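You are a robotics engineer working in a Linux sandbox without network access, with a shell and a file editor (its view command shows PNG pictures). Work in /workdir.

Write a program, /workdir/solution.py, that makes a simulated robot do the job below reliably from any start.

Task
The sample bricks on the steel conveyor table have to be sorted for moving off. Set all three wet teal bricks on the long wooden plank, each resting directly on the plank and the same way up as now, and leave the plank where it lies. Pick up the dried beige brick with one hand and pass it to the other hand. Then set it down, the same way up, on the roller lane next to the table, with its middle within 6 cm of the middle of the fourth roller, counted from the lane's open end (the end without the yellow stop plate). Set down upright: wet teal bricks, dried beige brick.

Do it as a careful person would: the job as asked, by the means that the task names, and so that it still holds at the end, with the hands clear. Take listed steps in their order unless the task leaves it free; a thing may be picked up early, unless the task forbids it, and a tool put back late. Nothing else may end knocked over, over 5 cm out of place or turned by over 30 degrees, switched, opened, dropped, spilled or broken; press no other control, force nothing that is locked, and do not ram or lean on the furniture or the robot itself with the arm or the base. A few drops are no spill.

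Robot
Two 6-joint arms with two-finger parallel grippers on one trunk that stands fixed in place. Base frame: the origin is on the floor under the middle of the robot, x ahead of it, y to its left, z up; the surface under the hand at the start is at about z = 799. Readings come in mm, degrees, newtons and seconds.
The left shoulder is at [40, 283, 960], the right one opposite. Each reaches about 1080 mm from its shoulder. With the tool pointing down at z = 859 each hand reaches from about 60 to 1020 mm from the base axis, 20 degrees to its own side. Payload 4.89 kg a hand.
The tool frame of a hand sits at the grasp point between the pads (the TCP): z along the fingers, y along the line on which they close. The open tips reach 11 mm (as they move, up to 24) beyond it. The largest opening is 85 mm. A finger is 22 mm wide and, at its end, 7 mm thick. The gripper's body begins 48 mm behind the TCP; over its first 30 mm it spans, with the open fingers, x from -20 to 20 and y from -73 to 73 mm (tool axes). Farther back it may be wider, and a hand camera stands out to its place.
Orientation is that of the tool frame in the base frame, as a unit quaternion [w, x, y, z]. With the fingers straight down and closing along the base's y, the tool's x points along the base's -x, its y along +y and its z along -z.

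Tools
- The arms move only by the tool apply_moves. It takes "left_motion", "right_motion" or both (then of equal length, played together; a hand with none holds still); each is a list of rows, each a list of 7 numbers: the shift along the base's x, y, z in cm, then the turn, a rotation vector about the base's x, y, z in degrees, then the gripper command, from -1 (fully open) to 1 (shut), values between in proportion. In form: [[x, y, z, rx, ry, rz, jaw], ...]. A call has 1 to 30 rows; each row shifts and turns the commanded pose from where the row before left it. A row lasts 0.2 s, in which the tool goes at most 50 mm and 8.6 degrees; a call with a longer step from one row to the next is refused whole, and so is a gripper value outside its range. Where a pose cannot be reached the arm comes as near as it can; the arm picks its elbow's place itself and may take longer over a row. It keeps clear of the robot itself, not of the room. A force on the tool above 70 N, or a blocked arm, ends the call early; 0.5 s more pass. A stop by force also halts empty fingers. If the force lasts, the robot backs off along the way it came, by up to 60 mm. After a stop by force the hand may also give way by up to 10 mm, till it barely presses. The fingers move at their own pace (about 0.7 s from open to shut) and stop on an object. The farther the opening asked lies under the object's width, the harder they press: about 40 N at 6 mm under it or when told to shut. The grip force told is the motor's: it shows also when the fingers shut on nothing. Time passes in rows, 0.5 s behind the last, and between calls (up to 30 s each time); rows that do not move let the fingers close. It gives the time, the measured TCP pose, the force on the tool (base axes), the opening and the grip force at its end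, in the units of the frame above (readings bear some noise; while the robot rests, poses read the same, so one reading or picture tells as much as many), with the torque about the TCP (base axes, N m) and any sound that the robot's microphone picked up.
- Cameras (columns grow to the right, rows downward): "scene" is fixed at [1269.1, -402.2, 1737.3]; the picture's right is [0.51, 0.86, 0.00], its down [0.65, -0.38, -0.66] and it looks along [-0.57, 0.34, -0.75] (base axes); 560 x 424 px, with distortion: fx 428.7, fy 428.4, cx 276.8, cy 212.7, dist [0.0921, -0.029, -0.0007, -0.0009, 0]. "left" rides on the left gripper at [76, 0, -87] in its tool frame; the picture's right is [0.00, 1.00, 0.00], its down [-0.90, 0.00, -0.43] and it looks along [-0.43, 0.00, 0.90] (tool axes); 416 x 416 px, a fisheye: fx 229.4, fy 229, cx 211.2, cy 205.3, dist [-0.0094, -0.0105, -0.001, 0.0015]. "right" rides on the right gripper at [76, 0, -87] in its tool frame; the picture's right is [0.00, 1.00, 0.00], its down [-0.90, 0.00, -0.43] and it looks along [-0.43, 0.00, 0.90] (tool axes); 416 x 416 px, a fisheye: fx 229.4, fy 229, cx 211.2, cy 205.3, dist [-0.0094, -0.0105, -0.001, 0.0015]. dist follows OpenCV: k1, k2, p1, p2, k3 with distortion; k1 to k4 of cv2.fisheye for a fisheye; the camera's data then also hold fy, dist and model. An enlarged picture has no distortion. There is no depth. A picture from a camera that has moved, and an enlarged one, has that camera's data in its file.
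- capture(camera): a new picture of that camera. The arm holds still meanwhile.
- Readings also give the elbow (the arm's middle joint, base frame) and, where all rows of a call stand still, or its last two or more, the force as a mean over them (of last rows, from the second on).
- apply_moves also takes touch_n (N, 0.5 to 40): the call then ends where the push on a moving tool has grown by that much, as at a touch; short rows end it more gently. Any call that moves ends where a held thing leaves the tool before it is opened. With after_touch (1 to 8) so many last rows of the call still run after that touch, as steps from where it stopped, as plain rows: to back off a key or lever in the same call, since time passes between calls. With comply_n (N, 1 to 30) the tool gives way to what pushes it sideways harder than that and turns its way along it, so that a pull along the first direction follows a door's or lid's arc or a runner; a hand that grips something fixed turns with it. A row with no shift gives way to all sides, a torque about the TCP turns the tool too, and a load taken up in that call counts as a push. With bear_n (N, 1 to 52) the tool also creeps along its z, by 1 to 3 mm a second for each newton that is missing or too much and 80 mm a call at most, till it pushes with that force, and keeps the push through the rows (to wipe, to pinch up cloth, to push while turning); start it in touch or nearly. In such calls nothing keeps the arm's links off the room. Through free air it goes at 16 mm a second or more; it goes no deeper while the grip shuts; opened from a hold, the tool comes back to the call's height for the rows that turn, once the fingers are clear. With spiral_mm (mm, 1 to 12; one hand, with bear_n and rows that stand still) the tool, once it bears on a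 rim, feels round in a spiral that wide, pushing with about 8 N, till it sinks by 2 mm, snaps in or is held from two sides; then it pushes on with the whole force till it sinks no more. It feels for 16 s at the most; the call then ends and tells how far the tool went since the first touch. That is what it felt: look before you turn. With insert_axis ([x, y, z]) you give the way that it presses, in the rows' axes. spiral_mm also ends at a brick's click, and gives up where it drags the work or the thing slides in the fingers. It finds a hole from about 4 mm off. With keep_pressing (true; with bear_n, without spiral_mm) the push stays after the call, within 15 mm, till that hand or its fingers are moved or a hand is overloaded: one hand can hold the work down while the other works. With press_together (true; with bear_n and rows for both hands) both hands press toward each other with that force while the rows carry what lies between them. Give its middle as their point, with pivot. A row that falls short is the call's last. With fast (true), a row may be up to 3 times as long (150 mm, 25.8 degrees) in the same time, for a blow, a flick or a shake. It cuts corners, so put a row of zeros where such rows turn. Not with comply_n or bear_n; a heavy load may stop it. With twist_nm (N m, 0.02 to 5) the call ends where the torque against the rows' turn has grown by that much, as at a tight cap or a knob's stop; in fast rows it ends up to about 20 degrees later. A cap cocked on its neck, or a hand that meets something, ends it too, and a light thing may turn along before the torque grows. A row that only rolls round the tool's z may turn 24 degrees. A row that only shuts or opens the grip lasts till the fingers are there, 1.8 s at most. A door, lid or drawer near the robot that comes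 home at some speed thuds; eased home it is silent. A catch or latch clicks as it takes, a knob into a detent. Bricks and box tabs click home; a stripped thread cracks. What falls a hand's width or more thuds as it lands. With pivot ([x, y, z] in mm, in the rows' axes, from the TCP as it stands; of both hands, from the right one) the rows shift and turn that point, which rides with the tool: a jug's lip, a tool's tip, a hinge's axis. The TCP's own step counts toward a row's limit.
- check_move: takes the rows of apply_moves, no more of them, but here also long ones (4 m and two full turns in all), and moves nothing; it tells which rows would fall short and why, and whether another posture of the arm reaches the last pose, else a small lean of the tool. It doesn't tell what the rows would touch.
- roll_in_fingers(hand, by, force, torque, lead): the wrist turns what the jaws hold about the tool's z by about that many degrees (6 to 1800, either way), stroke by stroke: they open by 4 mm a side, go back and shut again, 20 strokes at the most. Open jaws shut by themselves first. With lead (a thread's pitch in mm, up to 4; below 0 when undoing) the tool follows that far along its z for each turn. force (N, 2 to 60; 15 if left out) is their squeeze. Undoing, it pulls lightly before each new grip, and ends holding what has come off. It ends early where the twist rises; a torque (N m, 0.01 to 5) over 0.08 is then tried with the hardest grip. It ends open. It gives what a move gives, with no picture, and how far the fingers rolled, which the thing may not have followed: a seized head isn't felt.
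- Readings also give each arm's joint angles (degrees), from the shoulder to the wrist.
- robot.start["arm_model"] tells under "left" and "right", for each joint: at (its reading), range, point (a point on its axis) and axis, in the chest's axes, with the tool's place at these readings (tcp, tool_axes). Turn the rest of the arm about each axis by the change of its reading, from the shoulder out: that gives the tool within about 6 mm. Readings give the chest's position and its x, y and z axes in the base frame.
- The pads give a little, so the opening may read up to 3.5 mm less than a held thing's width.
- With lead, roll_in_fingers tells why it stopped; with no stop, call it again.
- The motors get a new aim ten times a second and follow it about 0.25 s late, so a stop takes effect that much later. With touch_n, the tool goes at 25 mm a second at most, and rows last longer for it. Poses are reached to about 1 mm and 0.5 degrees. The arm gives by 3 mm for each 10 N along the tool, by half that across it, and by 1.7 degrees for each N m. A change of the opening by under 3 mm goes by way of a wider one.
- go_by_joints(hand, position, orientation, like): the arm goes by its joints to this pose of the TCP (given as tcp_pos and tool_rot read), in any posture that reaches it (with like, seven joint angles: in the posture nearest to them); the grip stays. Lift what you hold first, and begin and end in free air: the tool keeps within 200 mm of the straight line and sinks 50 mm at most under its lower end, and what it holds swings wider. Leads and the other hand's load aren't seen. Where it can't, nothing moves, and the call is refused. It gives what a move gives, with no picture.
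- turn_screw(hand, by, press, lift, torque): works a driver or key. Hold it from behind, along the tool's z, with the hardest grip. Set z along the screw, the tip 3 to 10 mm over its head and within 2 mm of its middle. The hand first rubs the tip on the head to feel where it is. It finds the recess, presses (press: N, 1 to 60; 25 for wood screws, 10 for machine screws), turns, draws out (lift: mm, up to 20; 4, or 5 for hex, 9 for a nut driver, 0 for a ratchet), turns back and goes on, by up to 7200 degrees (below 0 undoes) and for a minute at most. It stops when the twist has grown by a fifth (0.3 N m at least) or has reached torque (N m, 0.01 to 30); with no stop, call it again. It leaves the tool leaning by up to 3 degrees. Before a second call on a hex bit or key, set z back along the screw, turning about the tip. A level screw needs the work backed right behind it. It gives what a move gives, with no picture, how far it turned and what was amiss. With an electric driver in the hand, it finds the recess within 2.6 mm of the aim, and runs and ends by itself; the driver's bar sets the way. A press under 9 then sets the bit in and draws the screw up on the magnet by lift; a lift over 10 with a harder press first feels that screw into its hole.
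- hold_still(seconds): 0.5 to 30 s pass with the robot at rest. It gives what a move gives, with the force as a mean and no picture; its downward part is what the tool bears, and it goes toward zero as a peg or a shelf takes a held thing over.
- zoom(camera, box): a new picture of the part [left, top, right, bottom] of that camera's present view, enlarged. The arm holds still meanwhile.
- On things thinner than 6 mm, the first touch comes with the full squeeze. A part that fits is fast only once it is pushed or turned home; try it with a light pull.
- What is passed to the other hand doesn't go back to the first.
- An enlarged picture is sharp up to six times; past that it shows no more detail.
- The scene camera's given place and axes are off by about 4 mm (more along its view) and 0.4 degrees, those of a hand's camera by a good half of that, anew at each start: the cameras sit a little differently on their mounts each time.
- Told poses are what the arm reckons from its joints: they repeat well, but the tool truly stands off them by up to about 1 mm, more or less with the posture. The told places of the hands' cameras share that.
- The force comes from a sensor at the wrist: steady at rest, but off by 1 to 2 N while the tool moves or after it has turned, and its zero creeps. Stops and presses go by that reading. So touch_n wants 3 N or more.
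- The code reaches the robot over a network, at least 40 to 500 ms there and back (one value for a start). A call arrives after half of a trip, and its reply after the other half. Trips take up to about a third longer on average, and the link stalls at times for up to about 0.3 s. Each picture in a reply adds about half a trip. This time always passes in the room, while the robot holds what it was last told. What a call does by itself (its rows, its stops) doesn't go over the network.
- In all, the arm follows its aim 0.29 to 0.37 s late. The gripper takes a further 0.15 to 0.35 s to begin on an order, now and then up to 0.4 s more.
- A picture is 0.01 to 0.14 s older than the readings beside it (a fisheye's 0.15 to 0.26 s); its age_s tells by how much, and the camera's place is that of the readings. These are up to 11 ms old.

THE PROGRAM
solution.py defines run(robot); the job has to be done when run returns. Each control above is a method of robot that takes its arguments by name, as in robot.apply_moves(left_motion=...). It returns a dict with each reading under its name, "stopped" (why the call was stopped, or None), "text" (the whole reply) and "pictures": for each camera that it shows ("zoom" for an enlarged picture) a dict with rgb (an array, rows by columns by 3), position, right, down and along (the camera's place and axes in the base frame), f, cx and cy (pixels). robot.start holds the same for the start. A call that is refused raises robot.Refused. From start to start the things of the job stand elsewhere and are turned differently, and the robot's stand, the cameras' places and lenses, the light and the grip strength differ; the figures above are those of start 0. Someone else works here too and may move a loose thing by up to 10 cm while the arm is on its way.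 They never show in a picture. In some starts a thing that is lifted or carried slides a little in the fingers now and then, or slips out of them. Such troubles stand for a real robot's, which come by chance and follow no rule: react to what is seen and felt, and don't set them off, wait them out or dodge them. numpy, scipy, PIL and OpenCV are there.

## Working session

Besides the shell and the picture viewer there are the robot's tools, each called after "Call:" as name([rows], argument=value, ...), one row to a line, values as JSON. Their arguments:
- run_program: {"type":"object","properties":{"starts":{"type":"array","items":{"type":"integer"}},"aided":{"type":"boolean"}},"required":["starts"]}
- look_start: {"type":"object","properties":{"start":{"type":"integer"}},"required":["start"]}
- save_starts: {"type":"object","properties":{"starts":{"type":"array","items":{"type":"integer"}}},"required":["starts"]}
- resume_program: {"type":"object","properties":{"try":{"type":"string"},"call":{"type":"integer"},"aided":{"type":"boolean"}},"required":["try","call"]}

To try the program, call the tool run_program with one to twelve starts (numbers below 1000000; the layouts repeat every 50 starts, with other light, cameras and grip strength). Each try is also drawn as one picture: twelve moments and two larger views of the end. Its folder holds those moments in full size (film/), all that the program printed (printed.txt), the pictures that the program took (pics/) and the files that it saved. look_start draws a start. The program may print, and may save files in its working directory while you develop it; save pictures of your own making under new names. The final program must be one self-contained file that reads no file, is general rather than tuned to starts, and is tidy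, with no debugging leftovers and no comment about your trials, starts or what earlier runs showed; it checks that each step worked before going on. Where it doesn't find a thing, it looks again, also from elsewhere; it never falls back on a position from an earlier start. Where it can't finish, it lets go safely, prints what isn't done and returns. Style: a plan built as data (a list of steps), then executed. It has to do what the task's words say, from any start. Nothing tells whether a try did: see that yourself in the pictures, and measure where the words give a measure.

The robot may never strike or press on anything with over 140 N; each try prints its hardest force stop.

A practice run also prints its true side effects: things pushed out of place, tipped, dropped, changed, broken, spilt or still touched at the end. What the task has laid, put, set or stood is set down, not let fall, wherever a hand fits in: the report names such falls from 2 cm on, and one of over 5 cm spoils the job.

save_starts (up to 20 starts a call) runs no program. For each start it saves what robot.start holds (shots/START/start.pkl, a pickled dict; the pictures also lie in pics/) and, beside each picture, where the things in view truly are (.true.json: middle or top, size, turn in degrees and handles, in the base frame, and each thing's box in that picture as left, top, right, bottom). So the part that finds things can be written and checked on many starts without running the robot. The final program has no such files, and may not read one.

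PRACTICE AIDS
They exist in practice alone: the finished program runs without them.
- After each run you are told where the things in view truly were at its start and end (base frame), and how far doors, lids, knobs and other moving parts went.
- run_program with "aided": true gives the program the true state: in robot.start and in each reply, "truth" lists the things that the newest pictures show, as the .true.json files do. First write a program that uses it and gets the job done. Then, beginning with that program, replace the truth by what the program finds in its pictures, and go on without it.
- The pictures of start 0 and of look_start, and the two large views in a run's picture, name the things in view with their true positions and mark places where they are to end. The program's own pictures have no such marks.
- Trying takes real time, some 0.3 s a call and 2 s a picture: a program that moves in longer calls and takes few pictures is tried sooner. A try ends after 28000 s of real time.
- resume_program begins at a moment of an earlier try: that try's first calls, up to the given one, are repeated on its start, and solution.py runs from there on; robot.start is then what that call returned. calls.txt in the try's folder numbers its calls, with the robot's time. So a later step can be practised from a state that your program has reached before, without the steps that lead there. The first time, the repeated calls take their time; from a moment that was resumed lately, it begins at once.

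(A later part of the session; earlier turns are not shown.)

```bash
cd /workdir; cat parts/5_steps.py
```

```text
# ---------------------------------------------------------------- the job
# The dried brick is gripped beside its middle, so that there is room for both hands. The
# fingers point at its middle, and it is carried tilted so that it hangs straight below them.

HANG = Grip(along=100.0, height=94.0, lean=27.0)
CARRY_GAP = 22.0
LEAST_DEPTH = 11.0
LIFT_SAG = 6.0
SWING_SAG = {'left': -3, 'right': 5}


def hanging(xy, yaw, tilt, lowest):
    """The dried brick with its front end lowered by tilt."""
    brick = Box(DRY, *xy, 0, yaw, -tilt)
    return brick._replace(z=lowest - brick.bottom)


class Job:
    def __init__(self, robot):
        self.arms = Arms(robot)
        self.eyes = Eyes(robot, self.arms)
        self.scene = None
        self.known_table = np.zeros((0, 2))
        self.grips = {}
        self.passed = self.set_down = False

    @property
    def loaded(self):
        return [brick for brick in self.scene.wet if brick.bottom > TABLE + PLANK[2] / 2]

    @property
    def delivered(self):
        return self.set_down and np.linalg.norm(self.scene.dry.xy - self.scene.roller) < 40

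    def look_over(self):
        scene = self.scene = self.eyes.survey()
        corners = np.vstack([box.corners[:, :2] for box in (*scene.wet, scene.plank)])
        beside_lane = scene.lane.corners[:, 0].min(), scene.plank.y
        points = np.vstack([self.known_table, corners, scene.dry.corners[:, :2].clip([-np.inf, corners[:, 1].min()]),
                            beside_lane])
        self.known_table = np.array([points.min(0), points.max(0)])

    # -- holding

    def take_hold(self, hand, brick, grip):
        """Closes a hand on a resting brick, looking at it twice on the way. Returns the brick as last seen."""
        self.arms.travel({hand: backed(grip.on(brick), 130)})
        brick = self.eyes.check_brick(hand, brick)
        self.arms.move({hand: [backed(grip.on(brick), 50)]})
        brick = self.eyes.check_brick(hand, brick)
        self.close_on(hand, brick, grip)
        return brick

    def close_on(self, hand, brick, grip):
        self.arms.move({hand: [backed(grip.on(brick), 36), grip.on(brick)]}, speed=5, touch_n=7)
        self.arms.set_jaw(hand, SHUT)
        if abs(self.arms.width(hand) - brick.size[1]) > 5:
            raise Trouble("the fingers did not close on the brick")
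        self.grips[hand] = grip

    def require_load(self, hand, least):
        if not self.arms.holds(hand) or self.arms.load(hand) < least:
            raise Trouble("the brick no longer hangs in the hand")

    def check_grip(self, hand, size, least_depth, *cameras):
        grip = self.grips[hand] = self.eyes.check_grip(hand, size, self.grips[hand], *cameras)
        if size[2] - grip.height < least_depth:
            raise Trouble("the brick has slid to the finger tips and needs a new grip")
        return grip

    def persist(self, hand, size, motion):
        """Makes a motion with a held brick. A slide in the fingers stops it; it goes on with the grip as it is then."""
        for _ in range(5):
            with suppress(Trouble):
                return motion(self.grips[hand])
            self.require_load(hand, 0)
            self.check_grip(hand, size, -np.inf)
        raise Trouble("the hand keeps being stopped")

    def put_down(self, hand):
        self.arms.relax(hand, rounds=25)
        self.arms.release(hand)
        self.grips.pop(hand, None)

    def let_go(self):
        """Draws empty hands off first, then sets down what is still held."""
        arms = self.arms
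        holders = sorted(filter(arms.holds, SIDE), key=lambda hand: -abs(arms.pose(hand)[5]))
        for hand in [hand for hand in SIDE if hand not in holders] + holders:
            with suppress(Trouble):
                if hand in holders[-1:]:
                    self.put_down(hand)
                elif arms.jaw[hand] == SHUT or arms.pose(hand)[2] < CLEAR_HEIGHT + 100:
                    arms.release(hand)
        self.grips.clear()

    # -- the wet bricks

    def load_wet_brick(self):
        """Wheels one more wet brick up to the plank and over its edge, and rocks it down onto it."""
        scene, arms, hand = self.scene, self.arms, "left"
        waiting = [brick for brick in scene.wet if brick.bottom < TABLE + PLANK[2] / 2]
        plan = plan_hauls(waiting, self.loaded, scene.plank, [scene.dry, scene.lane], self.known_table + [[-3], [0]])
        if not plan:
            raise Trouble("no way leads to a free place on the plank")
        haul, tilt = plan[0], travel_tilt(plan[0].brick)
        brick = self.take_hold(hand, haul.brick, haul.grip)

        rise = np.linspace(brick.tilt, tilt, 5)
        arms.move({hand: [lifted(haul.grip.pose(brick.rear[:2], brick.yaw, t), min(t, 5)) for t in rise]}, speed=7)
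        self.require_load(hand, 8)
        way = fine(haul.route + np.r_[brick.rear[:2] - haul.route[0, :2], 0])
        for leg in np.array_split(way, math.ceil(len(way) / 14)):
            arms.move({hand: self.grips[hand].pose(leg[:, :2], leg[:, 2], tilt)}, speed=14)
            self.require_load(hand, 8)
            grip = self.check_grip(hand, WET, LEAST_DEPTH)

        self.eyes.check_plank(hand, [*self.eyes.others(brick), grip.held(WET, arms.pose(hand))])
        arms.move({hand: ramp(scene.plank, way[-1, :2], grip, haul.overhang, tilt)}, speed=12)
        self.require_load(hand, 8)
        arms.move({hand: rock_down(scene.plank, way[-1, :2], grip, haul.overhang, haul.lean)}, speed=7)
        self.put_down(hand)

    # -- the dried brick

    def carry(self, hand, xy, yaw, lowest, least_depth, speed=12):
        """Takes the hanging brick to a place, and looks at the grip after each leg of the way."""
        brick = self.grips[hand].held(DRY, self.arms.pose(hand))
        legs = math.ceil(np.linalg.norm(np.r_[xy - brick.xy, 4 * (yaw - brick.yaw), 1]) / 320)
        for *place, heading in np.linspace(placing(brick), [*xy, yaw], legs + 1)[1:]:
            self.persist(hand, DRY, lambda grip: self.arms.move(
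                {hand: [grip.on(hanging(place, heading, grip.lean, lowest))]}, speed))
            self.require_load(hand, 16)
            self.check_grip(hand, DRY, least_depth)

    def lift_dried_brick(self):
        """The left hand picks the brick up; once it has been passed on, only the right one does."""
        hand, wanted = ("right", 0) if self.passed else ("left", -90)
        options = []
        for yaw in (wrap(self.scene.dry.yaw), wrap(self.scene.dry.yaw + 180)):
            brick = self.scene.dry.facing(yaw)
            poses = HANG.on(brick), backed(HANG.on(brick), 130), HANG.on(hanging(brick.xy, yaw, HANG.lean, RAIL_TOP))
            if spare_reach(hand, poses).min() > 16:
                camera = strip(brick.xy, yaw, -170, 0, 80)
                crowded = min(gap(camera, other.footprint) for other in self.scene.wet) < 10
                options.append((crowded, abs(yaw - wanted), yaw))
        if not options:
            raise Trouble("the dried brick is out of reach")
        self.set_down = False
        brick = self.take_hold(hand, self.scene.dry.facing(min(options)[2]), HANG)
        rise = [HANG.on(hanging(brick.xy, brick.yaw, t, TABLE + LIFT_SAG)) for t in np.linspace(0, HANG.lean, 7)]
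        self.arms.move({hand: rise}, speed=6)
        self.carry(hand, brick.xy, brick.yaw, TABLE + CARRY_GAP, 0, speed=3)

    def pass_dried_brick(self):
        """The hands meet low over the free front of the table, hold the brick together, and swing it over."""
        arms, scene = self.arms, self.scene
        limit = min(box.corners[:, 0].min() for box in (*scene.wet, scene.plank)) - 165
        brick = self.grips["left"].held(DRY, arms.pose("left"))
        self.carry("left", (min(brick.x, limit), brick.y), brick.yaw, TABLE + CARRY_GAP, 3)
        self.carry("left", (min(limit, 560), scene.lane.y + 400), -90, RAIL_TOP, 3)

        brick = self.grips["left"].held(DRY, arms.pose("left")).facing(90)
        arms.travel({"right": backed(HANG.on(brick), 130)})
        arms.move({"right": [backed(HANG.on(brick), 55)]})
        self.require_load("left", 16)
        brick = self.check_grip("left", DRY, -3, "right").held(DRY, arms.pose("left")).facing(90)
        self.close_on("right", brick, HANG)

        def swing(_):
            angles = np.linspace(0, -arms.pose("right")[5], 13)
            swings = Rotation.from_rotvec(angles[:, None] * brick.axes[1], degrees=True)
            arms.move({hand: np.c_[brick.middle + swings.apply(arms.pose(hand)[:3] - brick.middle) + angles[:, None] / 50 * [0, 0, SWING_SAG[hand]],
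                                   (swings * turn(arms.pose(hand))).as_euler("ZXY", degrees=True)]
                       for hand in SIDE}, speed=14)

        self.persist("right", DRY, swing)
        arms.relax("left")
        self.require_load("right", 14)
        arms.set_jaw("left", OPEN)
        del self.grips["left"]
        self.require_load("right", 16)
        self.passed = True
        clear = backed(arms.pose("left"), 130)
        self.persist("right", DRY, lambda _: arms.move({"left": [clear]}, speed=15))
        self.persist("right", DRY, lambda _: arms.move({"left": [[520, 450, 1250, 0, 0, 0]]}))
        self.check_grip("right", DRY, 0)

    def set_on_lane(self):
        """Carries the brick over the lane's rail, sets its low end on the rollers and lowers the other one."""
        arms, hand, goal = self.arms, "right", self.scene.roller
        brick = self.grips[hand].held(DRY, arms.pose(hand))
        beside = brick.x, min(brick.y, goal[1] + 340)
        self.carry(hand, beside, 0, RAIL_TOP, 0)
        self.carry(hand, (beside[0], min(brick.y, goal[1] + 250)), 0, RAIL_TOP + CARRY_GAP, 6)

        def toe_at_goal(tilt):
            return goal + [DRY[0] / 2 + 4 - unit(tilt) @ [DRY[0], -DRY[2]] / 2, 0]

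        self.carry(hand, toe_at_goal(self.grips[hand].lean), 0, RAIL_TOP + CARRY_GAP, -np.inf)
        self.carry(hand, toe_at_goal(self.grips[hand].lean), 0, TABLE + 12, -np.inf, speed=4)
        grip = self.grips[hand]
        tilts = np.linspace(grip.lean, 0, 7)
        arms.move({hand: [grip.on(hanging(toe_at_goal(t), 0, t, TABLE + 2)) for t in tilts]}, speed=6)
        self.put_down(hand)
        self.set_down = True


Step = namedtuple("Step", "what action is_done")

PLAN = [
    Step("set the first wet brick on the plank", Job.load_wet_brick, lambda job: len(job.loaded) >= 1),
    Step("set the second wet brick on the plank", Job.load_wet_brick, lambda job: len(job.loaded) >= 2),
    Step("set the third wet brick on the plank", Job.load_wet_brick, lambda job: len(job.loaded) >= 3),
    Step("pick up the dried brick", Job.lift_dried_brick, lambda job: job.grips or job.delivered),
    Step("pass the dried brick to the other hand", Job.pass_dried_brick, lambda job: job.passed),
    Step("set the dried brick on the lane's fourth roller", Job.set_on_lane, lambda job: job.delivered),
]
SPARE_TURNS = 18


def run(robot):
    job, to_do = Job(robot), PLAN
    for _ in range(len(PLAN) + SPARE_TURNS):
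        try:
            if not job.grips:
                job.look_over()
            to_do = [step for step in PLAN if not step.is_done(job)]
            if not to_do:
                return
            to_do[0].action(job)
        except (Trouble, robot.Refused) as trouble:
            print(f"While trying to {to_do[0].what}: {trouble}")
            job.let_go()
    job.let_go()
    print("Not done:", "; ".join(step.what for step in to_do))
```

```bash
cd /workdir; cat parts/3_arms.py
```

```text
# ---------------------------------------------------------------- arms

class Arms:
    """Moves the hands through poses and keeps their newest readings."""

    GIVE = np.array([0.15, 0.15, 0.3])

    def __init__(self, robot):
        self.robot = robot
        self.readings = dict(robot.start)
        self.jaw = dict.fromkeys(SIDE, OPEN)

    def pose(self, hand):
        w, x, y, z = self.readings[f"{hand}_tool_rot"]
        angles = (Rotation.from_quat([x, y, z, w]) * FINGERS_DOWN.inv()).as_euler("ZXY", degrees=True)
        return np.r_[self.readings[f"{hand}_tcp_pos"], angles]

    def force(self, hand):
        return np.array(self.readings[f"{hand}_wrist_force"])

    def load(self, hand):
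        return -self.force(hand)[2]

    def width(self, hand):
        return self.readings[f"{hand}_grip_width"]

    def holds(self, hand):
        return self.jaw[hand] == SHUT and self.width(hand) > DRY[1] - 6

    def send(self, rows, **options):
        motions = {f"{hand}_motion": np.c_[steps, np.full(len(steps), self.jaw[hand])].tolist()
                   for hand, steps in rows.items()}
        self.readings.update(self.robot.apply_moves(**motions, **options))
        return self.readings["stopped"]

    def move(self, paths, speed=40.0, **options):
        """Takes hands through their poses at so many mm a row, starting and stopping softly."""
        paths = {hand: np.vstack([self.pose(hand), path]) for hand, path in paths.items()}
        steps = [np.diff(path, axis=0) for path in paths.values()]
        lengths = np.max([np.maximum(np.linalg.norm(s[:, :3], axis=1), 5.5 * np.linalg.norm(s[:, 3:], axis=1))
                          for s in steps], 0)
        marks = np.r_[0, np.cumsum(lengths + 1e-6)]
        calls = math.ceil(marks[-1] / speed / 27)
        count = math.ceil(marks[-1] / speed / calls) + 2
        pace = np.minimum(3, np.minimum(np.arange(count) + 1, count - np.arange(count)))
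        for call in range(calls):
            progress = (call + np.r_[0, np.cumsum(pace)] / pace.sum()) * marks[-1] / calls
            rows = {}
            for hand, path in paths.items():
                poses = columns(*(np.interp(progress, marks, column) for column in path.T))
                turns = turn(poses[1:]) * turn(poses[:-1]).inv()
                rows[hand] = np.c_[np.diff(poses[:, :3], axis=0) / 10, turns.as_rotvec(degrees=True)]
            stopped = self.send(rows, **options)
            if stopped:
                self.readings.update(self.robot.hold_still(seconds=0.5))
                raise Trouble(stopped)

    def set_jaw(self, hand, value):
        self.jaw[hand] = value
        self.send({hand: np.zeros((2, 6))})

    def relax(self, hand, rounds=5):
        """Gives way to the force on a hand until what it holds rests on something else."""
        for _ in range(rounds):
            force = self.force(hand)
            if np.all(np.abs(force) < [6, 6, 4]):
                break
            with suppress(Trouble):
                self.move({hand: [self.pose(hand) + np.r_[force * self.GIVE, 0, 0, 0]]}, speed=3)

    def release(self, hand):
        """Opens the fingers and draws them off along their own line."""
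        self.set_jaw(hand, OPEN)
        self.move({hand: [backed(self.pose(hand), 50)]}, speed=15)

    def travel(self, goals):
        """Takes empty hands to their goals, above everything on the table."""
        paths = {}
        for hand, goal in goals.items():
            ends = self.pose(hand), np.asarray(goal, float)
            paths[hand] = [*(lifted(end, max(0, CLEAR_HEIGHT - end[2])) for end in ends), goal]
        self.move(paths)
```

```bash
cd /workdir; cat parts/2_planner.py
```

```text
# ---------------------------------------------------------------- routes
# The fingers cannot bear a wet brick's whole weight. So the hand lifts only its
# front and wheels it like a barrow: straight on, or round its rear bottom edge.

GRIP_DEPTH = 25.0
TRAVEL_TILT = 14.0
LIP_CLEARANCE = 9.0
LEAST_PITCH, EASY_PITCH = 116.0, 134.0
GIVEN_UP = 1e4
Haul = namedtuple("Haul", "cost brick route grip overhang lean place end")


class Routes:
    """The cheapest ways for a brick's rear edge over a lattice of places and headings."""

    CELL = 12.0
    STEPS = np.array(sorted(
        (v for v in itertools.product(range(-4, 5), repeat=2) if math.gcd(*v) == 1),
        key=lambda v: math.atan2(v[1], v[0])))

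    def __init__(self, brick, obstacles, area):
        self.start, self.obstacles = np.r_[brick.rear[:2], brick.yaw], obstacles
        axes = np.array([unit(brick.yaw), unit(brick.yaw + 90)]) * self.CELL
        corners = np.array(list(itertools.product(*np.transpose(area)))) - self.start[:2]
        cells = corners @ np.linalg.inv(axes)
        low = np.floor(np.minimum(cells.min(0), 0)).astype(int)
        high = np.ceil(np.maximum(cells.max(0), 0)).astype(int)
        turns = np.degrees(np.arctan2(self.STEPS[:, 1], self.STEPS[:, 0]))
        i, j, k = np.meshgrid(*map(np.arange, low, high + 1), np.arange(len(turns)), indexing="ij")
        xy = self.start[:2] + columns(i, j) @ axes
        self.nodes = columns(xy[..., 0], xy[..., 1], brick.yaw + turns[k]).reshape(-1, 3)
        room = np.full(len(self.nodes), -1.0)
        start = np.ravel_multi_index((*-low, np.argmin(np.abs(turns))), i.shape)
        inside = np.all((self.nodes[:, :2] >= area[0]) & (self.nodes[:, :2] <= area[1]), 1)
        inside &= np.abs(self.nodes[:, 2]) < 150
        room[inside] = self.room(self.nodes[inside])
        room[start] = max(room[start], 0)
        toll = np.where(room >= 0, 1 + 2 * np.clip(1 - room / 25, 0, 1), np.inf)
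        free = self.nodes[room >= 0]
        reach = spare_reach("left", Grip(0.8 * WET[0], WET[2], 0).pose(free[:, :2], free[:, 2], 0))
        toll[room >= 0] += np.clip(2 - reach / 15, 0, 12)

        index = np.arange(i.size).reshape(i.shape)
        edges = []
        for n, (di, dj) in enumerate(self.STEPS):
            here = index[max(0, -di):i.shape[0] - max(0, di), max(0, -dj):i.shape[1] - max(0, dj), n].ravel()
            there = here + (di * i.shape[1] + dj) * i.shape[2]
            edges.append((here, there, self.CELL * math.hypot(di, dj)))
            if n:
                edges.append((index[..., n - 1].ravel(), index[..., n].ravel(), 4 * (turns[n] - turns[n - 1])))
        a, b, cost = map(np.concatenate, zip(*((a, b, (toll[a] + toll[b]) / 2 * d) for a, b, d in edges)))
        free = np.isfinite(cost)
        graph = coo_matrix((cost[free], (a[free], b[free])), shape=(i.size, i.size)).tocsr()
        self.cost, self.before = dijkstra(graph, False, start, True)

    def room(self, nodes):
        """The clearance to spare. Near the start a brick may stay as close to a thing as it stood."""
        away = np.linalg.norm((nodes - self.start) * [1, 1, 3], axis=-1)
        slope = np.tan(np.radians(TRAVEL_TILT))
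        room = np.full(away.shape, 99.0)
        for other in self.obstacles:
            height = other.top - TABLE
            span = -min(height, WET[2]) * slope, min((height + LIP_CLEARANCE) / slope, WET[0])
            at_start = gap(strip(self.start[:2], self.start[2], *span, WET[1]), other.footprint)
            margin = np.minimum(20 if height > 60 else 8, at_start - 2 + 0.04 * away)
            shape = strip(nodes[..., :2], nodes[..., 2], *span, WET[1])
            room = np.minimum(room, gap(shape, other.footprint) - margin)
        return room

    def to(self, node):
        """The corners of the way to a node."""
        way = []
        while node >= 0:
            way.insert(0, self.nodes[node])
            node = self.before[node]
        turning = [a[2] != b[2] for a, b in zip(way, way[1:])]
        corners = [way[n] for n in range(1, len(turning)) if turning[n] != turning[n - 1]]
        return np.array([way[0], *corners, way[-1]])


def fine(route):
    """A route with points close enough together for the hand to follow its arcs."""
    points = [route[0]]
    for a, b in zip(route, route[1:]):
        points.extend(np.linspace(a, b, 2 + int(np.abs((b - a) / [40, 40, 4]).max()))[1:])
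    return np.array(points)


def travel_tilt(brick):
    return max(TRAVEL_TILT, brick.tilt + 6)


def ramp(plank, rear, grip, overhang, least_tilt):
    """The hand's poses that pull a brick, its front rising, up to the plank's near edge."""
    short = np.linspace(max(lip_distance(plank, rear), overhang), overhang, 25)
    tilt = np.maximum(least_tilt, np.degrees(np.arctan2(PLANK[2] + LIP_CLEARANCE, 0.6 * short + 0.4 * overhang)))
    places = rear + unit(plank.yaw) * (lip_distance(plank, rear) - short)[:, None]
    return grip.pose(places, plank.yaw, tilt)


def rock_down(plank, rear, grip, overhang, lean):
    """The hand's poses that lay a brick on the plank's edge and rock it down flat, ending with that lean."""
    lip = rear + unit(plank.yaw) * lip_distance(plank, rear)
    tilt = np.linspace(np.degrees(np.arctan2(PLANK[2], overhang)), 0, 7)
    back, down = (np.hypot(PLANK[2], overhang) * unit(tilt)).T
    poses = grip.pose(lip - unit(plank.yaw) * back[:, None], plank.yaw, tilt, TABLE + PLANK[2] - down)
    poses[:, 5] = -np.linspace(max(tilt[0] + grip.lean, min(lean, tilt[0] + 5)), max(lean, grip.lean), len(poses))
    return poses


# Ways to hold and land a brick, from the easiest on the fingers to the farthest reaching:
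# the grip's distance from the brick's middle, the overhang left, and the hand's last lean.
LANDINGS = ((85, 66, 0), (85, 66, 12), (85, 66, 22), (72, 72, 26), (60, 82, 28), (52, 92, 28))
# A brick too far off for upright fingers is gripped at a slant.
SLANTS = (0, 12, 24)


def place_on(plank, xy):
    """How far along the plank a point lies."""
    return (xy - plank.xy) @ unit(plank.yaw + 90)


def hauls(brick, plank, loaded, blocks, area):
    """The cheapest haul of a brick, front first, to each free place across the plank."""
    blocks, tilt = blocks + loaded, travel_tilt(brick)
    fingers = strip(brick.xy, brick.yaw, 50, 100, 102)
    if any(gap(fingers, other.footprint) < 0 for other in blocks if other.top > RAIL_TOP):
        return []
    routes = Routes(brick, blocks + [plank], area)
    nodes = np.flatnonzero(np.isfinite(routes.cost) & (np.abs(routes.nodes[:, 2] - plank.yaw) < 7.5))
    rear = routes.nodes[nodes, :2]
    short, place = lip_distance(plank, rear), place_on(plank, rear)
    lane = strip(rear, plank.yaw, -30, short + PLANK[0] + 30, WET[1])
    room = np.min([gap(lane, other.footprint) for other in blocks], 0)
    pitch = np.abs(place[:, None] - [place_on(plank, other.xy) for other in loaded]).min(1, initial=EASY_PITCH)
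    cost = routes.cost[nodes] + short * (1 + 2 * np.clip(1 - (room - 20) / 25, 0, 1))
    cost += 4 * np.abs(routes.nodes[nodes, 2] - plank.yaw) + 6 * (EASY_PITCH - pitch)
    usable = (short > 90) & (np.abs(place) < PLANK[1] / 2 - WET[1] / 2 - 30) & (room > 12) & (pitch >= LEAST_PITCH)
    usable &= routes.room(columns(rear[:, 0], rear[:, 1], plank.yaw)) >= 0
    found, tried = [], set()
    for n in sorted(np.flatnonzero(usable), key=cost.__getitem__):
        if place[n] // 15 in tried:
            continue
        tried.add(place[n] // 15)
        route = np.vstack([routes.to(nodes[n]), [*rear[n], plank.yaw]])
        way = fine(route)
        for slant, (rank, (offset, overhang, lean)) in itertools.product(SLANTS, enumerate(LANDINGS)):
            grip = Grip(WET[0] / 2 + offset, WET[2] - GRIP_DEPTH + slant / 6, slant)
            poses = np.vstack([
                grip.on(brick), grip.pose(way[:, :2], way[:, 2], tilt),
                ramp(plank, rear[n], grip, overhang, tilt), rock_down(plank, rear[n], grip, overhang, lean)])
            if spare_reach("left", poses).min() > 16:
                middle = rear[n] + unit(plank.yaw) * (short[n] - np.hypot(PLANK[2], overhang) + WET[0] / 2)
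                end = Box.standing(WET, middle, plank.yaw, plank.top)
                effort = cost[n] + 25 * rank ** 2 + 60 * slant
                found.append(Haul(effort, brick, route, grip, overhang, lean, place[n], end))
                break
    return found


def plan_hauls(waiting, loaded, plank, blocks, area):
    """Hauls, in their order, that bring as many of the waiting bricks onto the plank as can be."""

    def choices(n, standing, others):
        headings = [wrap(waiting[n].yaw + half) for half in (0, 180)]
        bricks = [waiting[n].facing(yaw) for yaw in headings if abs(yaw) < 140]
        return [haul for brick in bricks if brick.tilt >= 0 for haul in
                hauls(brick, plank, standing, blocks + [waiting[m] for m in others], area)]

    def outlook(rest, taken):
        """What the rest would cost if no other brick stood in their way."""
        if not rest:
            return 0
        return min((haul.cost + outlook(rest[1:], taken + [haul.place]) for haul in unhindered[rest[0]]
                    if all(abs(haul.place - place) >= LEAST_PITCH + 6 for place in taken)), default=GIVEN_UP * len(rest))

    def search(rest, standing):
        taken = [place_on(plank, brick.xy) for brick in standing]
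        options = []
        for n in rest:
            others = [m for m in rest if m != n]
            options += [(haul.cost + outlook(others, taken + [haul.place]), haul, others)
                        for haul in choices(n, standing, others)]
        best, tried = (GIVEN_UP * len(rest), []), []
        for bound, haul, others in sorted(options, key=lambda option: option[0]):
            if bound > 0.85 * best[0] and best[1] or len(tried) == 4:
                break
            if not any(others == o and abs(haul.place - place) < 70 for o, place in tried):
                tried.append((others, haul.place))
                cost, plan = search(others, standing + [haul.end])
                best = min(best, (haul.cost + cost, [haul] + plan), key=lambda result: result[0])
        return best

    unhindered = [choices(n, loaded, []) for n in range(len(waiting))] if len(waiting) > 1 else None
    return search(list(range(len(waiting))), loaded)[1]
```

```bash
cd /workdir; cat parts/4a_vision.py parts/4_eyes.py
```

```text
# ---------------------------------------------------------------- seeing

CAMERAS = ("scene", "left", "right")
CELL = 4.0
GRID = columns(*np.meshgrid(np.arange(200, 1200, CELL), np.arange(-720, 1160, CELL), indexing="ij"), 0)


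def sample(image, uv):
    uv = uv.astype(np.float32)
    return cv2.remap(image, uv[..., 0], uv[..., 1], cv2.INTER_LINEAR, borderMode=cv2.BORDER_REPLICATE)


class View:
    """A picture with its camera. A mount is that camera's shift (mm) and turn (mrad) from its told place."""

    def __init__(self, camera, picture, hand_pose=None):
        self.camera, self.index, self.lens, self.hand_pose = camera, CAMERAS.index(camera), picture, hand_pose
        self.eye = np.array(picture["position"], float)
        self.axes = np.array([picture[axis] for axis in ("right", "down", "along")], float)
        self.colour = cv2.GaussianBlur(np.log(picture["rgb"].astype(np.float32) + 12), (0, 0), 0.7)

    def project(self, points, mounts):
        mount = mounts[self.index]
        a, b, c = mount[3:] / 1000
        local = ((points - self.eye) @ self.axes.T - mount[:3]) @ np.array([[1, -c, b], [c, 1, -a], [-b, a, 1]])
        x, y, z = np.moveaxis(local, -1, 0)
        k = self.lens.get("dist", [0] * 5)
        if self.lens.get("model") == "fisheye":
            r = np.hypot(x, y) + 1e-9
            angle = np.arctan2(r, z)
            scale = angle * np.polyval([*k[3::-1], 1], angle ** 2) / r
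            u, v = x * scale, y * scale
        else:
            x, y = np.clip([x / np.maximum(z, 1), y / np.maximum(z, 1)], -1.1, 1.1)
            r2 = x * x + y * y
            scale = np.polyval([k[4], k[1], k[0], 1], r2)
            u = x * scale + 2 * k[2] * x * y + k[3] * (r2 + 2 * x * x)
            v = y * scale + 2 * k[3] * x * y + k[2] * (r2 + 2 * y * y)
        return columns(self.lens["cx"] + self.lens["f"] * u, self.lens["cy"] + self.lens.get("fy", self.lens["f"]) * v)

    def sees(self, points, uv, boxes=()):
        """Which points are in the picture, and behind neither the camera's own fingers nor a box."""
        seen = np.all((uv > 3) & (uv < np.array(self.colour.shape[1::-1]) - 4), -1)
        if self.hand_pose is not None:
            seen &= np.hypot(uv[..., 0] - self.lens["cx"], uv[..., 1] - self.lens["cy"]) < 0.98 * self.lens["f"]
            tool = (turn(self.hand_pose) * FINGERS_DOWN).as_matrix()
            eye, rays = (self.eye - self.hand_pose[:3]) @ tool, (points - self.eye) @ tool
            share = (eye[0] - 12) / np.maximum(-rays[..., 0], 1e-6)
            _, y, z = np.moveaxis(eye + share[..., None] * rays, -1, 0)
            seen &= (share > 1) | ((z > -44) & (np.abs(y) < np.minimum(27, z + 66))) | (z > 22)
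        for box in boxes:
            seen &= ~box.hides(self.eye, points)
        return seen

    def plan(self, height, mounts, boxes=()):
        """The picture laid out on the grid at a height, and where it shows that level."""
        points = GRID + [0, 0, height]
        uv = self.project(points, mounts)
        return sample(self.colour, uv), self.sees(points, uv, boxes)


def outline_guesses(views, mounts, size, height, count, boxes=(), bonus=None, allowed=None):
    """The places and headings at which a rectangle at that height best follows the pictures' edges."""
    total, weight = 0, 0.4
    for view in views:
        image, seen = view.plan(height, mounts, boxes)
        dx, dy = (cv2.Sobel(image, -1, *order, scale=1 / 8) for order in ((0, 1), (1, 0)))
        tensor = np.dstack([(dx * dx - dy * dy).sum(-1), 2 * (dx * dy).sum(-1), (dx * dx + dy * dy).sum(-1)])
        tensor = cv2.GaussianBlur(tensor, (0, 0), 1.0)
        total = total + seen[..., None] * tensor[..., :2] / (tensor[..., 2:] + 0.02 ** 2)
        weight = weight + seen[..., None]
    grain = cv2.GaussianBlur((total / weight).astype(np.float32), (0, 0), 0.8)
    along, across = np.round(size[:2] / CELL / 2).astype(int)
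    span = int(np.hypot(*grain.shape[:2]))
    found = []
    for yaw in np.arange(-90, 90, 3.0) if size[0] > size[1] else np.arange(-24, 24.1, 1.0):
        spin = cv2.getRotationMatrix2D((grain.shape[1] / 2, grain.shape[0] / 2), -yaw, 1)
        spin[:, 2] += span / 2 - np.array(grain.shape[1::-1]) / 2
        facing = cv2.warpAffine((grain @ unit(2 * yaw)).astype(np.float32), spin, (span, span))
        ends, sides = cv2.blur(facing, (2 * across - 1, 1)), cv2.blur(-facing, (1, 2 * along - 1))
        ends, sides = np.sqrt(np.maximum(ends, 0) + 0.02), np.sqrt(np.maximum(sides, 0) + 0.02)
        score = sum(0.2 * np.roll(ends, sign * along, 0) + 0.3 * np.roll(sides, sign * across, 1) for sign in (1, -1))
        if bonus is not None:
            score += cv2.blur(cv2.warpAffine(bonus, spin, (span, span)), (2 * across - 1, 2 * along - 1))
        rows, cols = np.nonzero((score == cv2.dilate(score, np.ones((9, 9)))) & (score > 0.35))
        cells = columns(cols, rows, 1) @ cv2.invertAffineTransform(spin).T
        found.append(np.c_[score[rows, cols], GRID[0, 0, :2] + CELL * cells[:, ::-1], np.full(len(rows), yaw)])
    found = np.vstack(found)
    if allowed is not None:
        found = found[allowed(columns(*found[:, 1:].T, *size[:2]))]
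    guesses = []
    while len(found) and len(guesses) < count:
        best = found[np.argmax(found[:, 0]), 1:]
        guesses.append(best)
        found = found[(np.abs(found[:, 1:3] - best[:2]).max(1) > 16) | (np.abs(wrap(found[:, 3] - best[2], 90)) > 12)]
    return guesses


def teal(views, mounts, points):
    """How much like a wet brick the points look (0 to 1), taking the steel table as neutral."""
    total, count = 0, 0.3
    for view in views:
        steel = GRID[60:180:5, 150:380:5] + [0, 0, TABLE]
        uv = view.project(steel, mounts)
        colours = sample(view.colour, uv)[view.sees(steel, uv)]
        if len(colours) > 40:
            neutral = np.median(colours[colours[:, 1] >= np.median(colours[:, 1])], 0)
            uv = view.project(points, mounts)
            red, green, _ = np.moveaxis(sample(view.colour, uv) - neutral, -1, 0)
            seen = view.sees(points, uv)
            total, count = total + seen * np.clip((green - red - 0.03) / 0.05, 0, 1) * (green < -0.1), count + seen
    return np.float32(total / count)


def edge_pieces(box, eye):
    """Short runs of points, in the box's own axes, along those of its edges that face eye; and their weights."""
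    out = (eye - box.middle) @ box.axes.T
    shown = np.sign(out) * (np.abs(out) - box.size / 2 > 0)
    pieces, weights = [], []
    for axis, signs in itertools.product(range(3), itertools.product((-1, 1), repeat=2)):
        others = [n for n in range(3) if n != axis]
        if box.size[axis] < 30 or not np.any(shown[others] == signs):
            continue
        count = int(np.clip(box.size[axis] / 28, 3, 16))
        points = np.zeros((count, 5, 3))
        points[..., others] = signs * box.size[others] / 2
        points[..., axis] = np.linspace(-0.47, 0.47, count * 5).reshape(count, 5) * box.size[axis]
        pieces.append(points)
        weights += [(6.0 if axis < 2 and signs[1] > 0 else 2.0) / count] * count
    return np.concatenate(pieces), np.array(weights)


Edges = namedtuple("Edges", "points normals targets weights strength miss")


def find_edges(view, mounts, box, reach, boxes):
    """Looks across each visible piece of a box's edges, up to reach mm away, for the edge in the picture."""
    local, weights = edge_pieces(box, view.eye)
    points = box.middle + local @ box.axes
    uv = view.project(points, mounts)
    seen = view.sees(points, uv, boxes).all(1) & (np.linalg.norm(uv[:, -1] - uv[:, 0], axis=-1) > 2)
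    if not seen.any():
        return None
    local, weights, points, uv = local[seen], weights[seen], points[seen], uv[seen]
    normals = np.gradient(uv, axis=1)[..., ::-1] * [1, -1]
    normals /= np.linalg.norm(normals, axis=-1, keepdims=True)
    pixels_per_mm = view.lens["f"] / np.linalg.norm(points[:, 2] - view.eye, axis=-1)
    step = np.maximum(reach * pixels_per_mm / 8, 0.4)
    offsets = np.arange(-10, 11) * step[:, None]
    probes = uv[:, :, None] + normals[:, :, None] * offsets[:, None, :, None]
    profile = sample(view.colour, probes.reshape(len(uv), -1, 2)).reshape(len(uv), 5, -1, 3).mean(1)
    contrast = np.linalg.norm(profile[:, 2:] - profile[:, :-2], axis=-1) / np.minimum(step, 1.5)[:, None]
    peaks = (contrast[:, 1:-1] >= contrast[:, 2:]) & (contrast[:, 1:-1] >= contrast[:, :-2])
    rating = peaks * contrast[:, 1:-1] / (contrast[:, 1:-1] + 0.08) * np.exp(-np.arange(-8, 9) ** 2 / 100)
    rows, best = np.arange(len(uv)), rating.argmax(1) + 1
    before, peak, after = (contrast[rows, best + n] for n in (-1, 0, 1))
    shift = (best - 9 + np.clip((after - before) / (4 * peak - 2 * before - 2 * after + 1e-9), -0.5, 0.5)) * step
    strength = peaks.any(1) * peak ** 2 / (peak ** 2 + 0.05 ** 2)
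    noise = np.hypot(0.7, 0.25 * pixels_per_mm)
    targets = ((uv[:, 2] * normals[:, 2]).sum(-1) + shift) / noise
    return Edges(local[:, 2], normals[:, 2] / noise[:, None], targets, weights, strength, shift / noise)


class Fitter:
    """Fits boxes to pictures by their edges, and learns meanwhile how the cameras truly sit."""

    def __init__(self):
        self.mounts = np.zeros((3, 6))
        self.certainty = np.diag(1 / np.array([[3, 3, 5, 5, 5, 5], [2, 2, 2, 3, 3, 3], [2, 2, 2, 3, 3, 3]]).ravel() ** 2)

    def fit(self, views, shapes, guesses, boxes=(), reaches=(12, 8, 5, 3, 3), learn=False):
        """Each shape makes a box of three numbers. Returns the boxes, and how well the pictures bear them out."""
        values = np.r_[self.mounts.ravel(), np.ravel(guesses)]

        def unpack(values, n):
            return values[:18].reshape(3, 6), shapes[n](values[18 + 3 * n:21 + 3 * n])

        def misses(view, edges, mounts, box):
            return (view.project(box.middle + edges.points @ box.axes, mounts) * edges.normals).sum(-1) - edges.targets

        def measure(reach):
            fitted = [unpack(values, n)[1] for n in range(len(shapes))]
            for view, (n, box) in itertools.product(views, enumerate(fitted)):
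                edges = find_edges(view, unpack(values, n)[0], box, reach, [*boxes, *fitted[:n], *fitted[n + 1:]])
                if edges is not None:
                    yield view, n, edges

        prior = np.diag(np.r_[np.zeros(18), np.full(len(values) - 18, 1e-3)])
        prior[:18, :18] = self.certainty
        for reach in reaches:
            slopes, errors, weights = [np.zeros((0, len(values)))], [[]], [[]]
            for view, n, edges in measure(reach):
                slope = np.zeros((len(edges.miss), len(values)))
                for column in [*range(6 * view.index, 6 * view.index + 6), *range(18 + 3 * n, 21 + 3 * n)]:
                    nudged = values + 0.01 * (np.arange(len(values)) == column)
                    slope[:, column] = (misses(view, edges, *unpack(nudged, n)) + edges.miss) / 0.01
                slopes.append(slope)
                errors.append(edges.miss)
                weights.append(edges.weights * edges.strength)
            slopes, errors, weights = map(np.concatenate, (slopes, errors, weights))
            pull = np.r_[self.certainty @ (self.mounts.ravel() - values[:18]), np.zeros(len(values) - 18)]
            change = np.zeros(len(values))
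            for tolerance in (reach / 2, reach / 4, 1):
                trusted = slopes.T * weights / (1 + ((errors - slopes @ change) / max(tolerance, 1)) ** 2)
                normal = trusted @ slopes + prior
                change = np.linalg.solve(normal, trusted @ errors + pull)
            values = values + change
        agreed, looked = np.zeros(len(shapes)), np.full(len(shapes), 4.0)
        for _, n, edges in measure(3):
            agreed[n] += edges.weights @ (edges.strength * np.exp(-edges.miss ** 2 / 3))
            looked[n] += edges.weights.sum()
        if learn:
            self.mounts, self.certainty = values[:18].reshape(3, 6), np.linalg.inv(np.linalg.inv(normal)[:18, :18])
        return [unpack(values, n)[1] for n in range(len(shapes))], agreed / looked


def resting(size, plank=None):
    return lambda values: at_rest(size, values[:2], values[2], plank)


def placing(box):
    return box.x, box.y, box.yaw


def find_fourth_roller(view, mounts):
    """The rollers show as a row of bright ridges; they are counted from the end without the yellow plate."""
    image, seen = view.plan(TABLE - ROLLER_RADIUS, mounts)
    pitch, length = round(ROLLER_PITCH / CELL), round(ROLLER_LENGTH / CELL) | 1
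    grey = image.mean(-1)
    flanks = np.maximum(np.roll(grey, pitch // 2, 0), np.roll(grey, -(pitch // 2), 0))
    ridge = cv2.blur((np.clip(grey - flanks, -0.15, 0.15) * seen).astype(np.float32), (length, 1))
    comb = sum(np.roll(ridge, -pitch * n, 0) for n in range(6)) / 6
    row, column = np.unravel_index(comb.argmax(), comb.shape)
    if comb[row, column] < 0.09:
        return None
    ends = []
    for step in (-pitch, pitch):
        end = row
        while 0 <= end + step < len(ridge) and ridge[end + step, column] > 0.35 * comb[row, column]:
            end += step
        beyond = np.clip(end + step * np.arange(1, 5), 0, len(ridge) - 1)
        red, green, blue = image[beyond, column - 12:column + 13].mean(1).T
        ends.append((np.max(((red + green) / 2 - blue) * seen[beyond, column]), seen[beyond[0], column], end, step))
    (plain, in_sight, first, outward), (yellow, *_) = sorted(ends)
    return GRID[first - 3 * outward, column, :2] if in_sight and yellow > plain + 0.4 else None


Scene = namedtuple("Scene", "wet dry plank roller lane")

# Where the hands look from: the usual round, and further rounds for when something is not found.
LOOKOUTS = (
    ({"left": [660, 110, 1250, -80, 0, 0], "right": [560, -350, 1200, 0, 0, 0]},
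     {"left": [640, 380, 1250, 0, 0, -12]},
     {"left": [660, 640, 1250, 80, 0, 0], "right": [380, -450, 1200, 0, 0, 0]}),
    ({"left": [620, 780, 1200, -20, 0, -8], "right": [620, -300, 1250, 0, 0, -8]},
     {"left": [700, 330, 1220, 70, 0, 0], "right": [500, -400, 1250, 0, 0, -8]},
     {"left": [560, 450, 1230, -30, 0, -15]}),
)


class Eyes:
    """Finds the things of the job, and checks on them while the hands work."""

    def __init__(self, robot, arms):
        self.robot, self.arms = robot, arms
        self.fitter = Fitter()
        self.scene = Scene([], None, None, None, None)

    def look(self, *cameras):
        return [View(camera, self.robot.capture(camera=camera)["pictures"][camera],
                     self.arms.pose(camera) if camera in SIDE else None) for camera in cameras]

    def survey(self):
        views = []
        for lookouts in LOOKOUTS:
            for goals in lookouts:
                self.arms.travel(goals)
                views += self.look(*goals)
            views += self.look("scene")
            missing = self.make_out(views)
            if not missing:
                return self.scene
        raise Trouble(f"cannot find {missing}")

    def rated(self, views, shape, guesses, boxes):
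        """The boxes that the guesses lead to and that stand clear of the others, each with its rating, best first."""
        fits = [self.fitter.fit(views, [shape], [guess], boxes) for guess in guesses]
        return sorted(((rating, box) for (box,), (rating,) in fits if not any(map(box.meets, boxes))),
                      key=lambda fit: -fit[0])

    def find_wet(self, views, guesses, plank):
        wet = []
        for rating, box in self.rated(views, resting(WET, plank), guesses, []):
            top = box.middle + columns(*np.meshgrid([-0.4, 0, 0.4], [-0.3, 0, 0.3]), 0.5) * WET @ box.axes
            if rating > 0.45 and teal(views, self.fitter.mounts, top).mean() > 0.4 and not any(map(box.meets, wet)):
                wet.append(box)
        return wet[:3]

    def find_one(self, views, size, least, last, boxes, allowed=None):
        guesses = outline_guesses(views, self.fitter.mounts, size, TABLE + size[2], 8, boxes, allowed=allowed)
        fits = self.rated(views, resting(size), guesses + ([placing(last)] if last else []), boxes)
        return fits[0][1] if fits and fits[0][0] > least else None

    def make_out(self, views):
        """Finds all things in the views and keeps them as the scene; or names one that is missing."""
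        last, mounts = self.scene, self.fitter.mounts
        rollers = [last.roller] + [find_fourth_roller(view, mounts) for view in views if view.camera == "right"]
        roller = next((place for place in rollers if place is not None), None)
        if roller is None:
            return "the lane's fourth roller"
        lane = Box.standing(LANE, roller + [LANE[0] / 2 - 3.5 * ROLLER_PITCH, 0], 0)
        guesses = [placing(brick) for brick in last.wet]
        for level in (TABLE + WET[2], TABLE + PLANK[2] + WET[2]):
            guesses += outline_guesses(views, mounts, WET, level, 7, bonus=teal(views, mounts, GRID + [0, 0, level]) / 2)
        wet = self.find_wet(views, guesses, last.plank)
        dry = self.find_one(views, DRY, 0.68, last.dry, wet)
        if dry is None:
            return "the dried brick standing upright"
        plank = self.find_one(views, PLANK, 0.5, last.plank, [*wet, dry], lambda spot: gap(spot, lane.footprint) > -60)
        if plank is None:
            return "the plank"
        if last.plank is None or np.linalg.norm(plank.xy - last.plank.xy) > 10:
            wet = self.find_wet(views, guesses, plank)
        if len(wet) < 3:
            return "three wet bricks standing upright"
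        shapes = [resting(WET, plank)] * 3 + [resting(DRY)]
        (*wet, dry), _ = self.fitter.fit(views, shapes, [placing(box) for box in (*wet, dry)], learn=True)
        (plank,), _ = self.fitter.fit(views, [resting(PLANK)], [placing(plank)], [*wet, dry], reaches=(5, 3, 3))
        self.scene = Scene(wet, dry, plank, roller, lane)
        return None

    def others(self, box):
        """The bricks of the scene apart from this one."""
        return sorted([*self.scene.wet, self.scene.dry], key=lambda brick: np.linalg.norm(brick.xy - box.xy))[1:]

    def confirm(self, views, box, shape, boxes):
        """The box as the views show it, unless they show it clearly better at some other place."""
        guesses = outline_guesses(views, self.fitter.mounts, box.size, box.top, 3, boxes,
                                  allowed=lambda spot: np.linalg.norm(spot[:, :2] - box.xy, axis=1) < 130)
        (here,), (rating,) = self.fitter.fit(views, [shape], [placing(box)], boxes)
        here = here.facing(box.yaw)
        better = [there for elsewhere, there in self.rated(views, shape, guesses, boxes) if elsewhere > rating + 0.06]
        for seen in (here, *better[:1]):
            if rating < 0.25 or np.linalg.norm(seen.xy - box.xy) > 16 or abs(wrap(seen.yaw - box.yaw, 90)) > 4:
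                raise Trouble("something has been moved")
        return here

    def check_brick(self, hand, brick):
        return self.confirm(self.look(hand, "scene"), brick, resting(brick.size, self.scene.plank), self.others(brick))

    def check_plank(self, hand, bricks):
        self.confirm(self.look(hand, "scene"), self.scene.plank, resting(PLANK), bricks)

    def check_grip(self, hand, size, grip, *cameras):
        """How a held brick now lies in the fingers: it may have slid down, and turned between the pads."""
        pose, views = self.arms.pose(hand), self.look(hand, "scene", *cameras)

        def shape(values):
            return Grip(*values).held(size, pose)

        def ranked(guesses, reaches):
            fits = [self.fitter.fit(views, [shape], [guess], reaches=reaches) for guess in guesses]
            return sorted(((rating, Grip.of(brick, pose)) for (brick,), (rating,) in fits), key=lambda fit: -fit[0])

        down = shape(grip).axes[[0, 2], 2]
        guesses = [grip + np.r_[slid * down + [along, 0], lean]
                   for slid, along, lean in itertools.product(range(0, 30, 3), (-4, 0, 4), (-7, -3.5, 0, 3.5))]
        rating, seen = ranked([guess for _, guess in ranked(guesses, ())[:8]], (6, 4, 3, 2, 2))[0]
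        return seen if rating > 0.4 else grip
```

```bash
cd /workdir; cat parts/9_dev.py; cat dev/sumry.sh; cat dev/exp1.py; ls runs dev
```

```text
# ---- development hooks
import pickle, sys
np.set_printoptions(precision=1, suppress=True, linewidth=220)
LOG = []
TRACE = None
_print = print
def trace(*a): _print(*a, file=TRACE, flush=True)
def print(*a): trace('!!', *a); _print(*[str(x)[:130] for x in a])
def _look(self, *cameras):
    out = []; tag = sys._getframe(1).f_code.co_name
    for cam in cameras:
        rep = self.robot.capture(camera=cam); arms = self.arms
        LOG.append(dict(tag=tag, cam=cam, pic=rep['pictures'][cam], truth=rep.get('truth'), pose={h: arms.pose(h) for h in SIDE}, t=arms.readings['time_s'], width={h: arms.width(h) for h in SIDE}))
        out.append(View(cam, rep['pictures'][cam], arms.pose(cam) if cam in SIDE else None))
    return out
Eyes.look = _look
def _near(xy, n=8):
    tr = [t for e in LOG[:-n-1:-1] for t in e['truth'] or [] if 'brick' in t['name'] or 'plank' in t['name']]
    return min(tr, key=lambda t: np.linalg.norm(np.array(t['centre'][:2]) - xy) // 25) if tr else None
def _fmt(b):
    t = _near(b.xy)
    return f"{b.middle} y{b.yaw:.0f}" + (f" t{b.tilt:.0f}" if b.tilt else '') + (f" e{np.linalg.norm(b.middle - t['centre']):.0f}" if t else '')
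_make_out = Eyes.make_out
def make_out(self, views):
    m = _make_out(self, views); s = self.scene
    trace(f"{self.arms.readings['time_s']:.0f} survey", 'MISSING ' + m if m else ' | '.join(map(_fmt, [*s.wet, s.dry, s.plank])) + f' r4 {s.roller}', 'F0', *[self.arms.force(h).round().astype(int) for h in SIDE])
    return m
Eyes.make_out = make_out
_check_grip = Eyes.check_grip
def check_grip(self, hand, size, grip, *c):
    g = _check_grip(self, hand, size, grip, *c); p = self.arms.pose(hand); t = _near(g.held(size, p).xy, 2); txt = ''
    if t:
        T = Box(size, *t['centre'], p[3], t['tilt'] * (1 if size is WET else -1)); a, _, z = T.axes @ (p[:3] - T.rear); txt = f"true {np.array([a, z, -p[5] - T.tilt])}"
    trace('   grip', hand, np.array(g), 'KEPT' if g is grip else '', txt)
    return g
Eyes.check_grip = check_grip
_plan_hauls = plan_hauls
def plan_hauls(*a):
    P = _plan_hauls(*a)
    trace('   plan', [f"c{p.cost:.0f} y{p.brick.y:.0f} {p.brick.yaw:.0f}>{p.place:.0f} n{len(p.route)} o{p.overhang} l{p.lean}" for p in P])
    return P
_send = Arms.send
def send(self, rows, **options):
    out = _send(self, rows, **options); l = self.readings
    f = sys._getframe(1)
    while f.f_code.co_name in ('move', 'set_jaw', 'travel', '<lambda>', 'persist'): f = f.f_back
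    for h in rows:
        if self.jaw[h] == SHUT or out:
            p = self.pose(h); txt = ''
            tr = [t for t in l.get('truth') or [] if 'brick' in t['name']]
            if tr:
                t = min(tr, key=lambda t: np.linalg.norm(t['centre'] - p[:3]))
                txt = f"| {np.array(t['centre'], int)} y{t['yaw']:.0f} t{t['tilt']} in {turn(p).inv().apply(t['centre'] - p[:3]).round().astype(int)}"
            trace(f"{l['time_s']:.0f} {f.f_code.co_name[:8]} {h[0]}", p.round().astype(int), 'F', self.force(h).round().astype(int), 'w', l[h + '_grip_width'], 'g', round(l[h + '_grasp_force']), txt, ('STOP ' + out[:110]) if out else '')
    return out
Arms.send = send
_run = run
def run(robot):
    global TRACE
    TRACE = open('trace.txt', 'w')
    try: _run(robot)
    finally: TRACE.close(); pickle.dump(dict(start=robot.start, log=LOG), open('log.pkl', 'wb'))
# troubles with context for a run pattern
for r in /workdir/runs/$1*; do echo "== $r g$(grep -m1 -o ' g [0-9]*' $r/trace.txt)  F0 $(grep survey $r/trace.txt | sed 's/.*F0//' | tr -d '\n' | sed 's/  */ /g' | cut -c1-150)"; grep -v relax $r/trace.txt | grep '^!!\|STOP\|KEPT\|MISSING' | cut -c1-190 | uniq | head -${2:-12}; done

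np.set_printoptions(precision=1, suppress=True, linewidth=220)
def run(robot):
    A = Arms(robot); h = 'left'; out = open('trace.txt', 'w')
    def P(*a): print(*a, file=out, flush=True)
    def dry(tr=None):
        t = [t for t in tr or A.readings['truth'] if 'dried' in t['name']][0]; return t
    A.travel({h: [560, 600, 1100, -90, 0, 0]})
    for depth, lean, roll in ((10,0,0),(19,0,0),(27,0,0),(34,0,0),(40,0,0),(19,27,0),(27,0,20),(34,0,30),(34,0,45),(40,0,45),(34,0,60)):
        A.readings['truth'] = robot.capture(camera=h)['truth']; t = dry()
        if t['tilt'] > 5: P('fallen', t); return
        b = Box.standing(DRY, t['centre'][:2], wrap(t['yaw'] + 90, 90) - 90)
        g = Grip(119.5 - (56.5 - depth) * np.tan(np.radians(lean)) * 0, 113 - depth, lean).on(b)
        A.travel({h: backed(g, 70)}); A.set_jaw(h, OPEN); f0 = A.force(h)
        try: A.move({h: [g]}, speed=5, touch_n=7)
        except Trouble: P('touched at', A.pose(h)[2] - g[2])
        A.set_jaw(h, SHUT); g = A.pose(h); way = [g]
        if roll:
            piv = b.middle + b.axes[1] * 35.5 - [0, 0, 56.5]
            for a in np.linspace(0, roll, 7)[1:]:
                Q = Rotation.from_rotvec(-a * b.axes[0], degrees=True)
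                way.append(np.r_[piv + Q.apply(g[:3] - piv) + [0, 0, 2], (Q * turn(g)).as_euler('ZXY', degrees=True)])
            with suppress(Trouble): A.move({h: way[1:]}, speed=8)
        p0 = A.pose(h); line = []
        for i in range(10):
            st = A.send({h: np.array([[0, 0, 0.1, 0, 0, 0]] * 2 + [[0] * 6] * 2)}); t = dry(); p = A.pose(h)
            line.append(f"{f0[2] - A.force(h)[2]:.0f}/{t['foot_top_z'][0] - 800:.0f}/{-turn(p).inv().apply(t['centre'] - p[:3])[2]:.0f}")
            if st or -turn(p).inv().apply(t['centre'] - p[:3])[2] > 56.5 - depth + 14: break
        P(depth, lean, roll, 'g', A.readings[h + '_grasp_force'], 'w', A.width(h), 'tilt', t['tilt'], 'F/foot/in', *line)
        with suppress(Trouble):
            A.move({h: [lifted(A.pose(h), -(t['foot_top_z'][0] - 800) - 4)]}, speed=3)
            if roll: A.move({h: [lifted(w, 3) for w in way[::-1]]}, speed=8)
        A.set_jaw(h, OPEN)
        with suppress(Trouble): A.move({h: [backed(A.pose(h), 70)]})
        A.travel({h: [*b.xy, 1050, b.yaw, 0, 0]})
dev:
aided.py
bad_drop.pkl
bad_move.pkl
base.py
build.sh
cam.py
ctest.py
data.py
etest.py
exp1.py
g2.py
g3.py
g4.py
gather.py
grid.py
gtest.py
lane0.py
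lane1.py
m0.png
m1.png
m2.png
m3.png
m4.png
o1.txt
p3.py
p4.py
parts_v1
plantest.py
plantest2.py
plantest3.py
summ.py
sumry.sh
t.py
v.png
vtest.py
vtest2.py

runs:
003_start0
004_start0
005_start1
005_start9
006_start0
006_start1
006_start2
006_start3
006_start4
006_start5
006_start6
006_start9
007_start1
008_start1
009_start1
010_start3
011_start14
011_start2
011_start22
011_start5
011_start6
011_start9
012_start50
012_start51
012_start54
012_start57
012_start58
012_start59
012_start60
012_start61
012_start63
012_start65
012_start66
012_start67
013_start14
013_start9
014_start1
014_start3
014_start57
014_start58
014_start60
014_start61
015_start50
015_start54
015_start57
015_start59
015_start62
015_start63
015_start64
015_start65
015_start66
015_start67
016_start50
```

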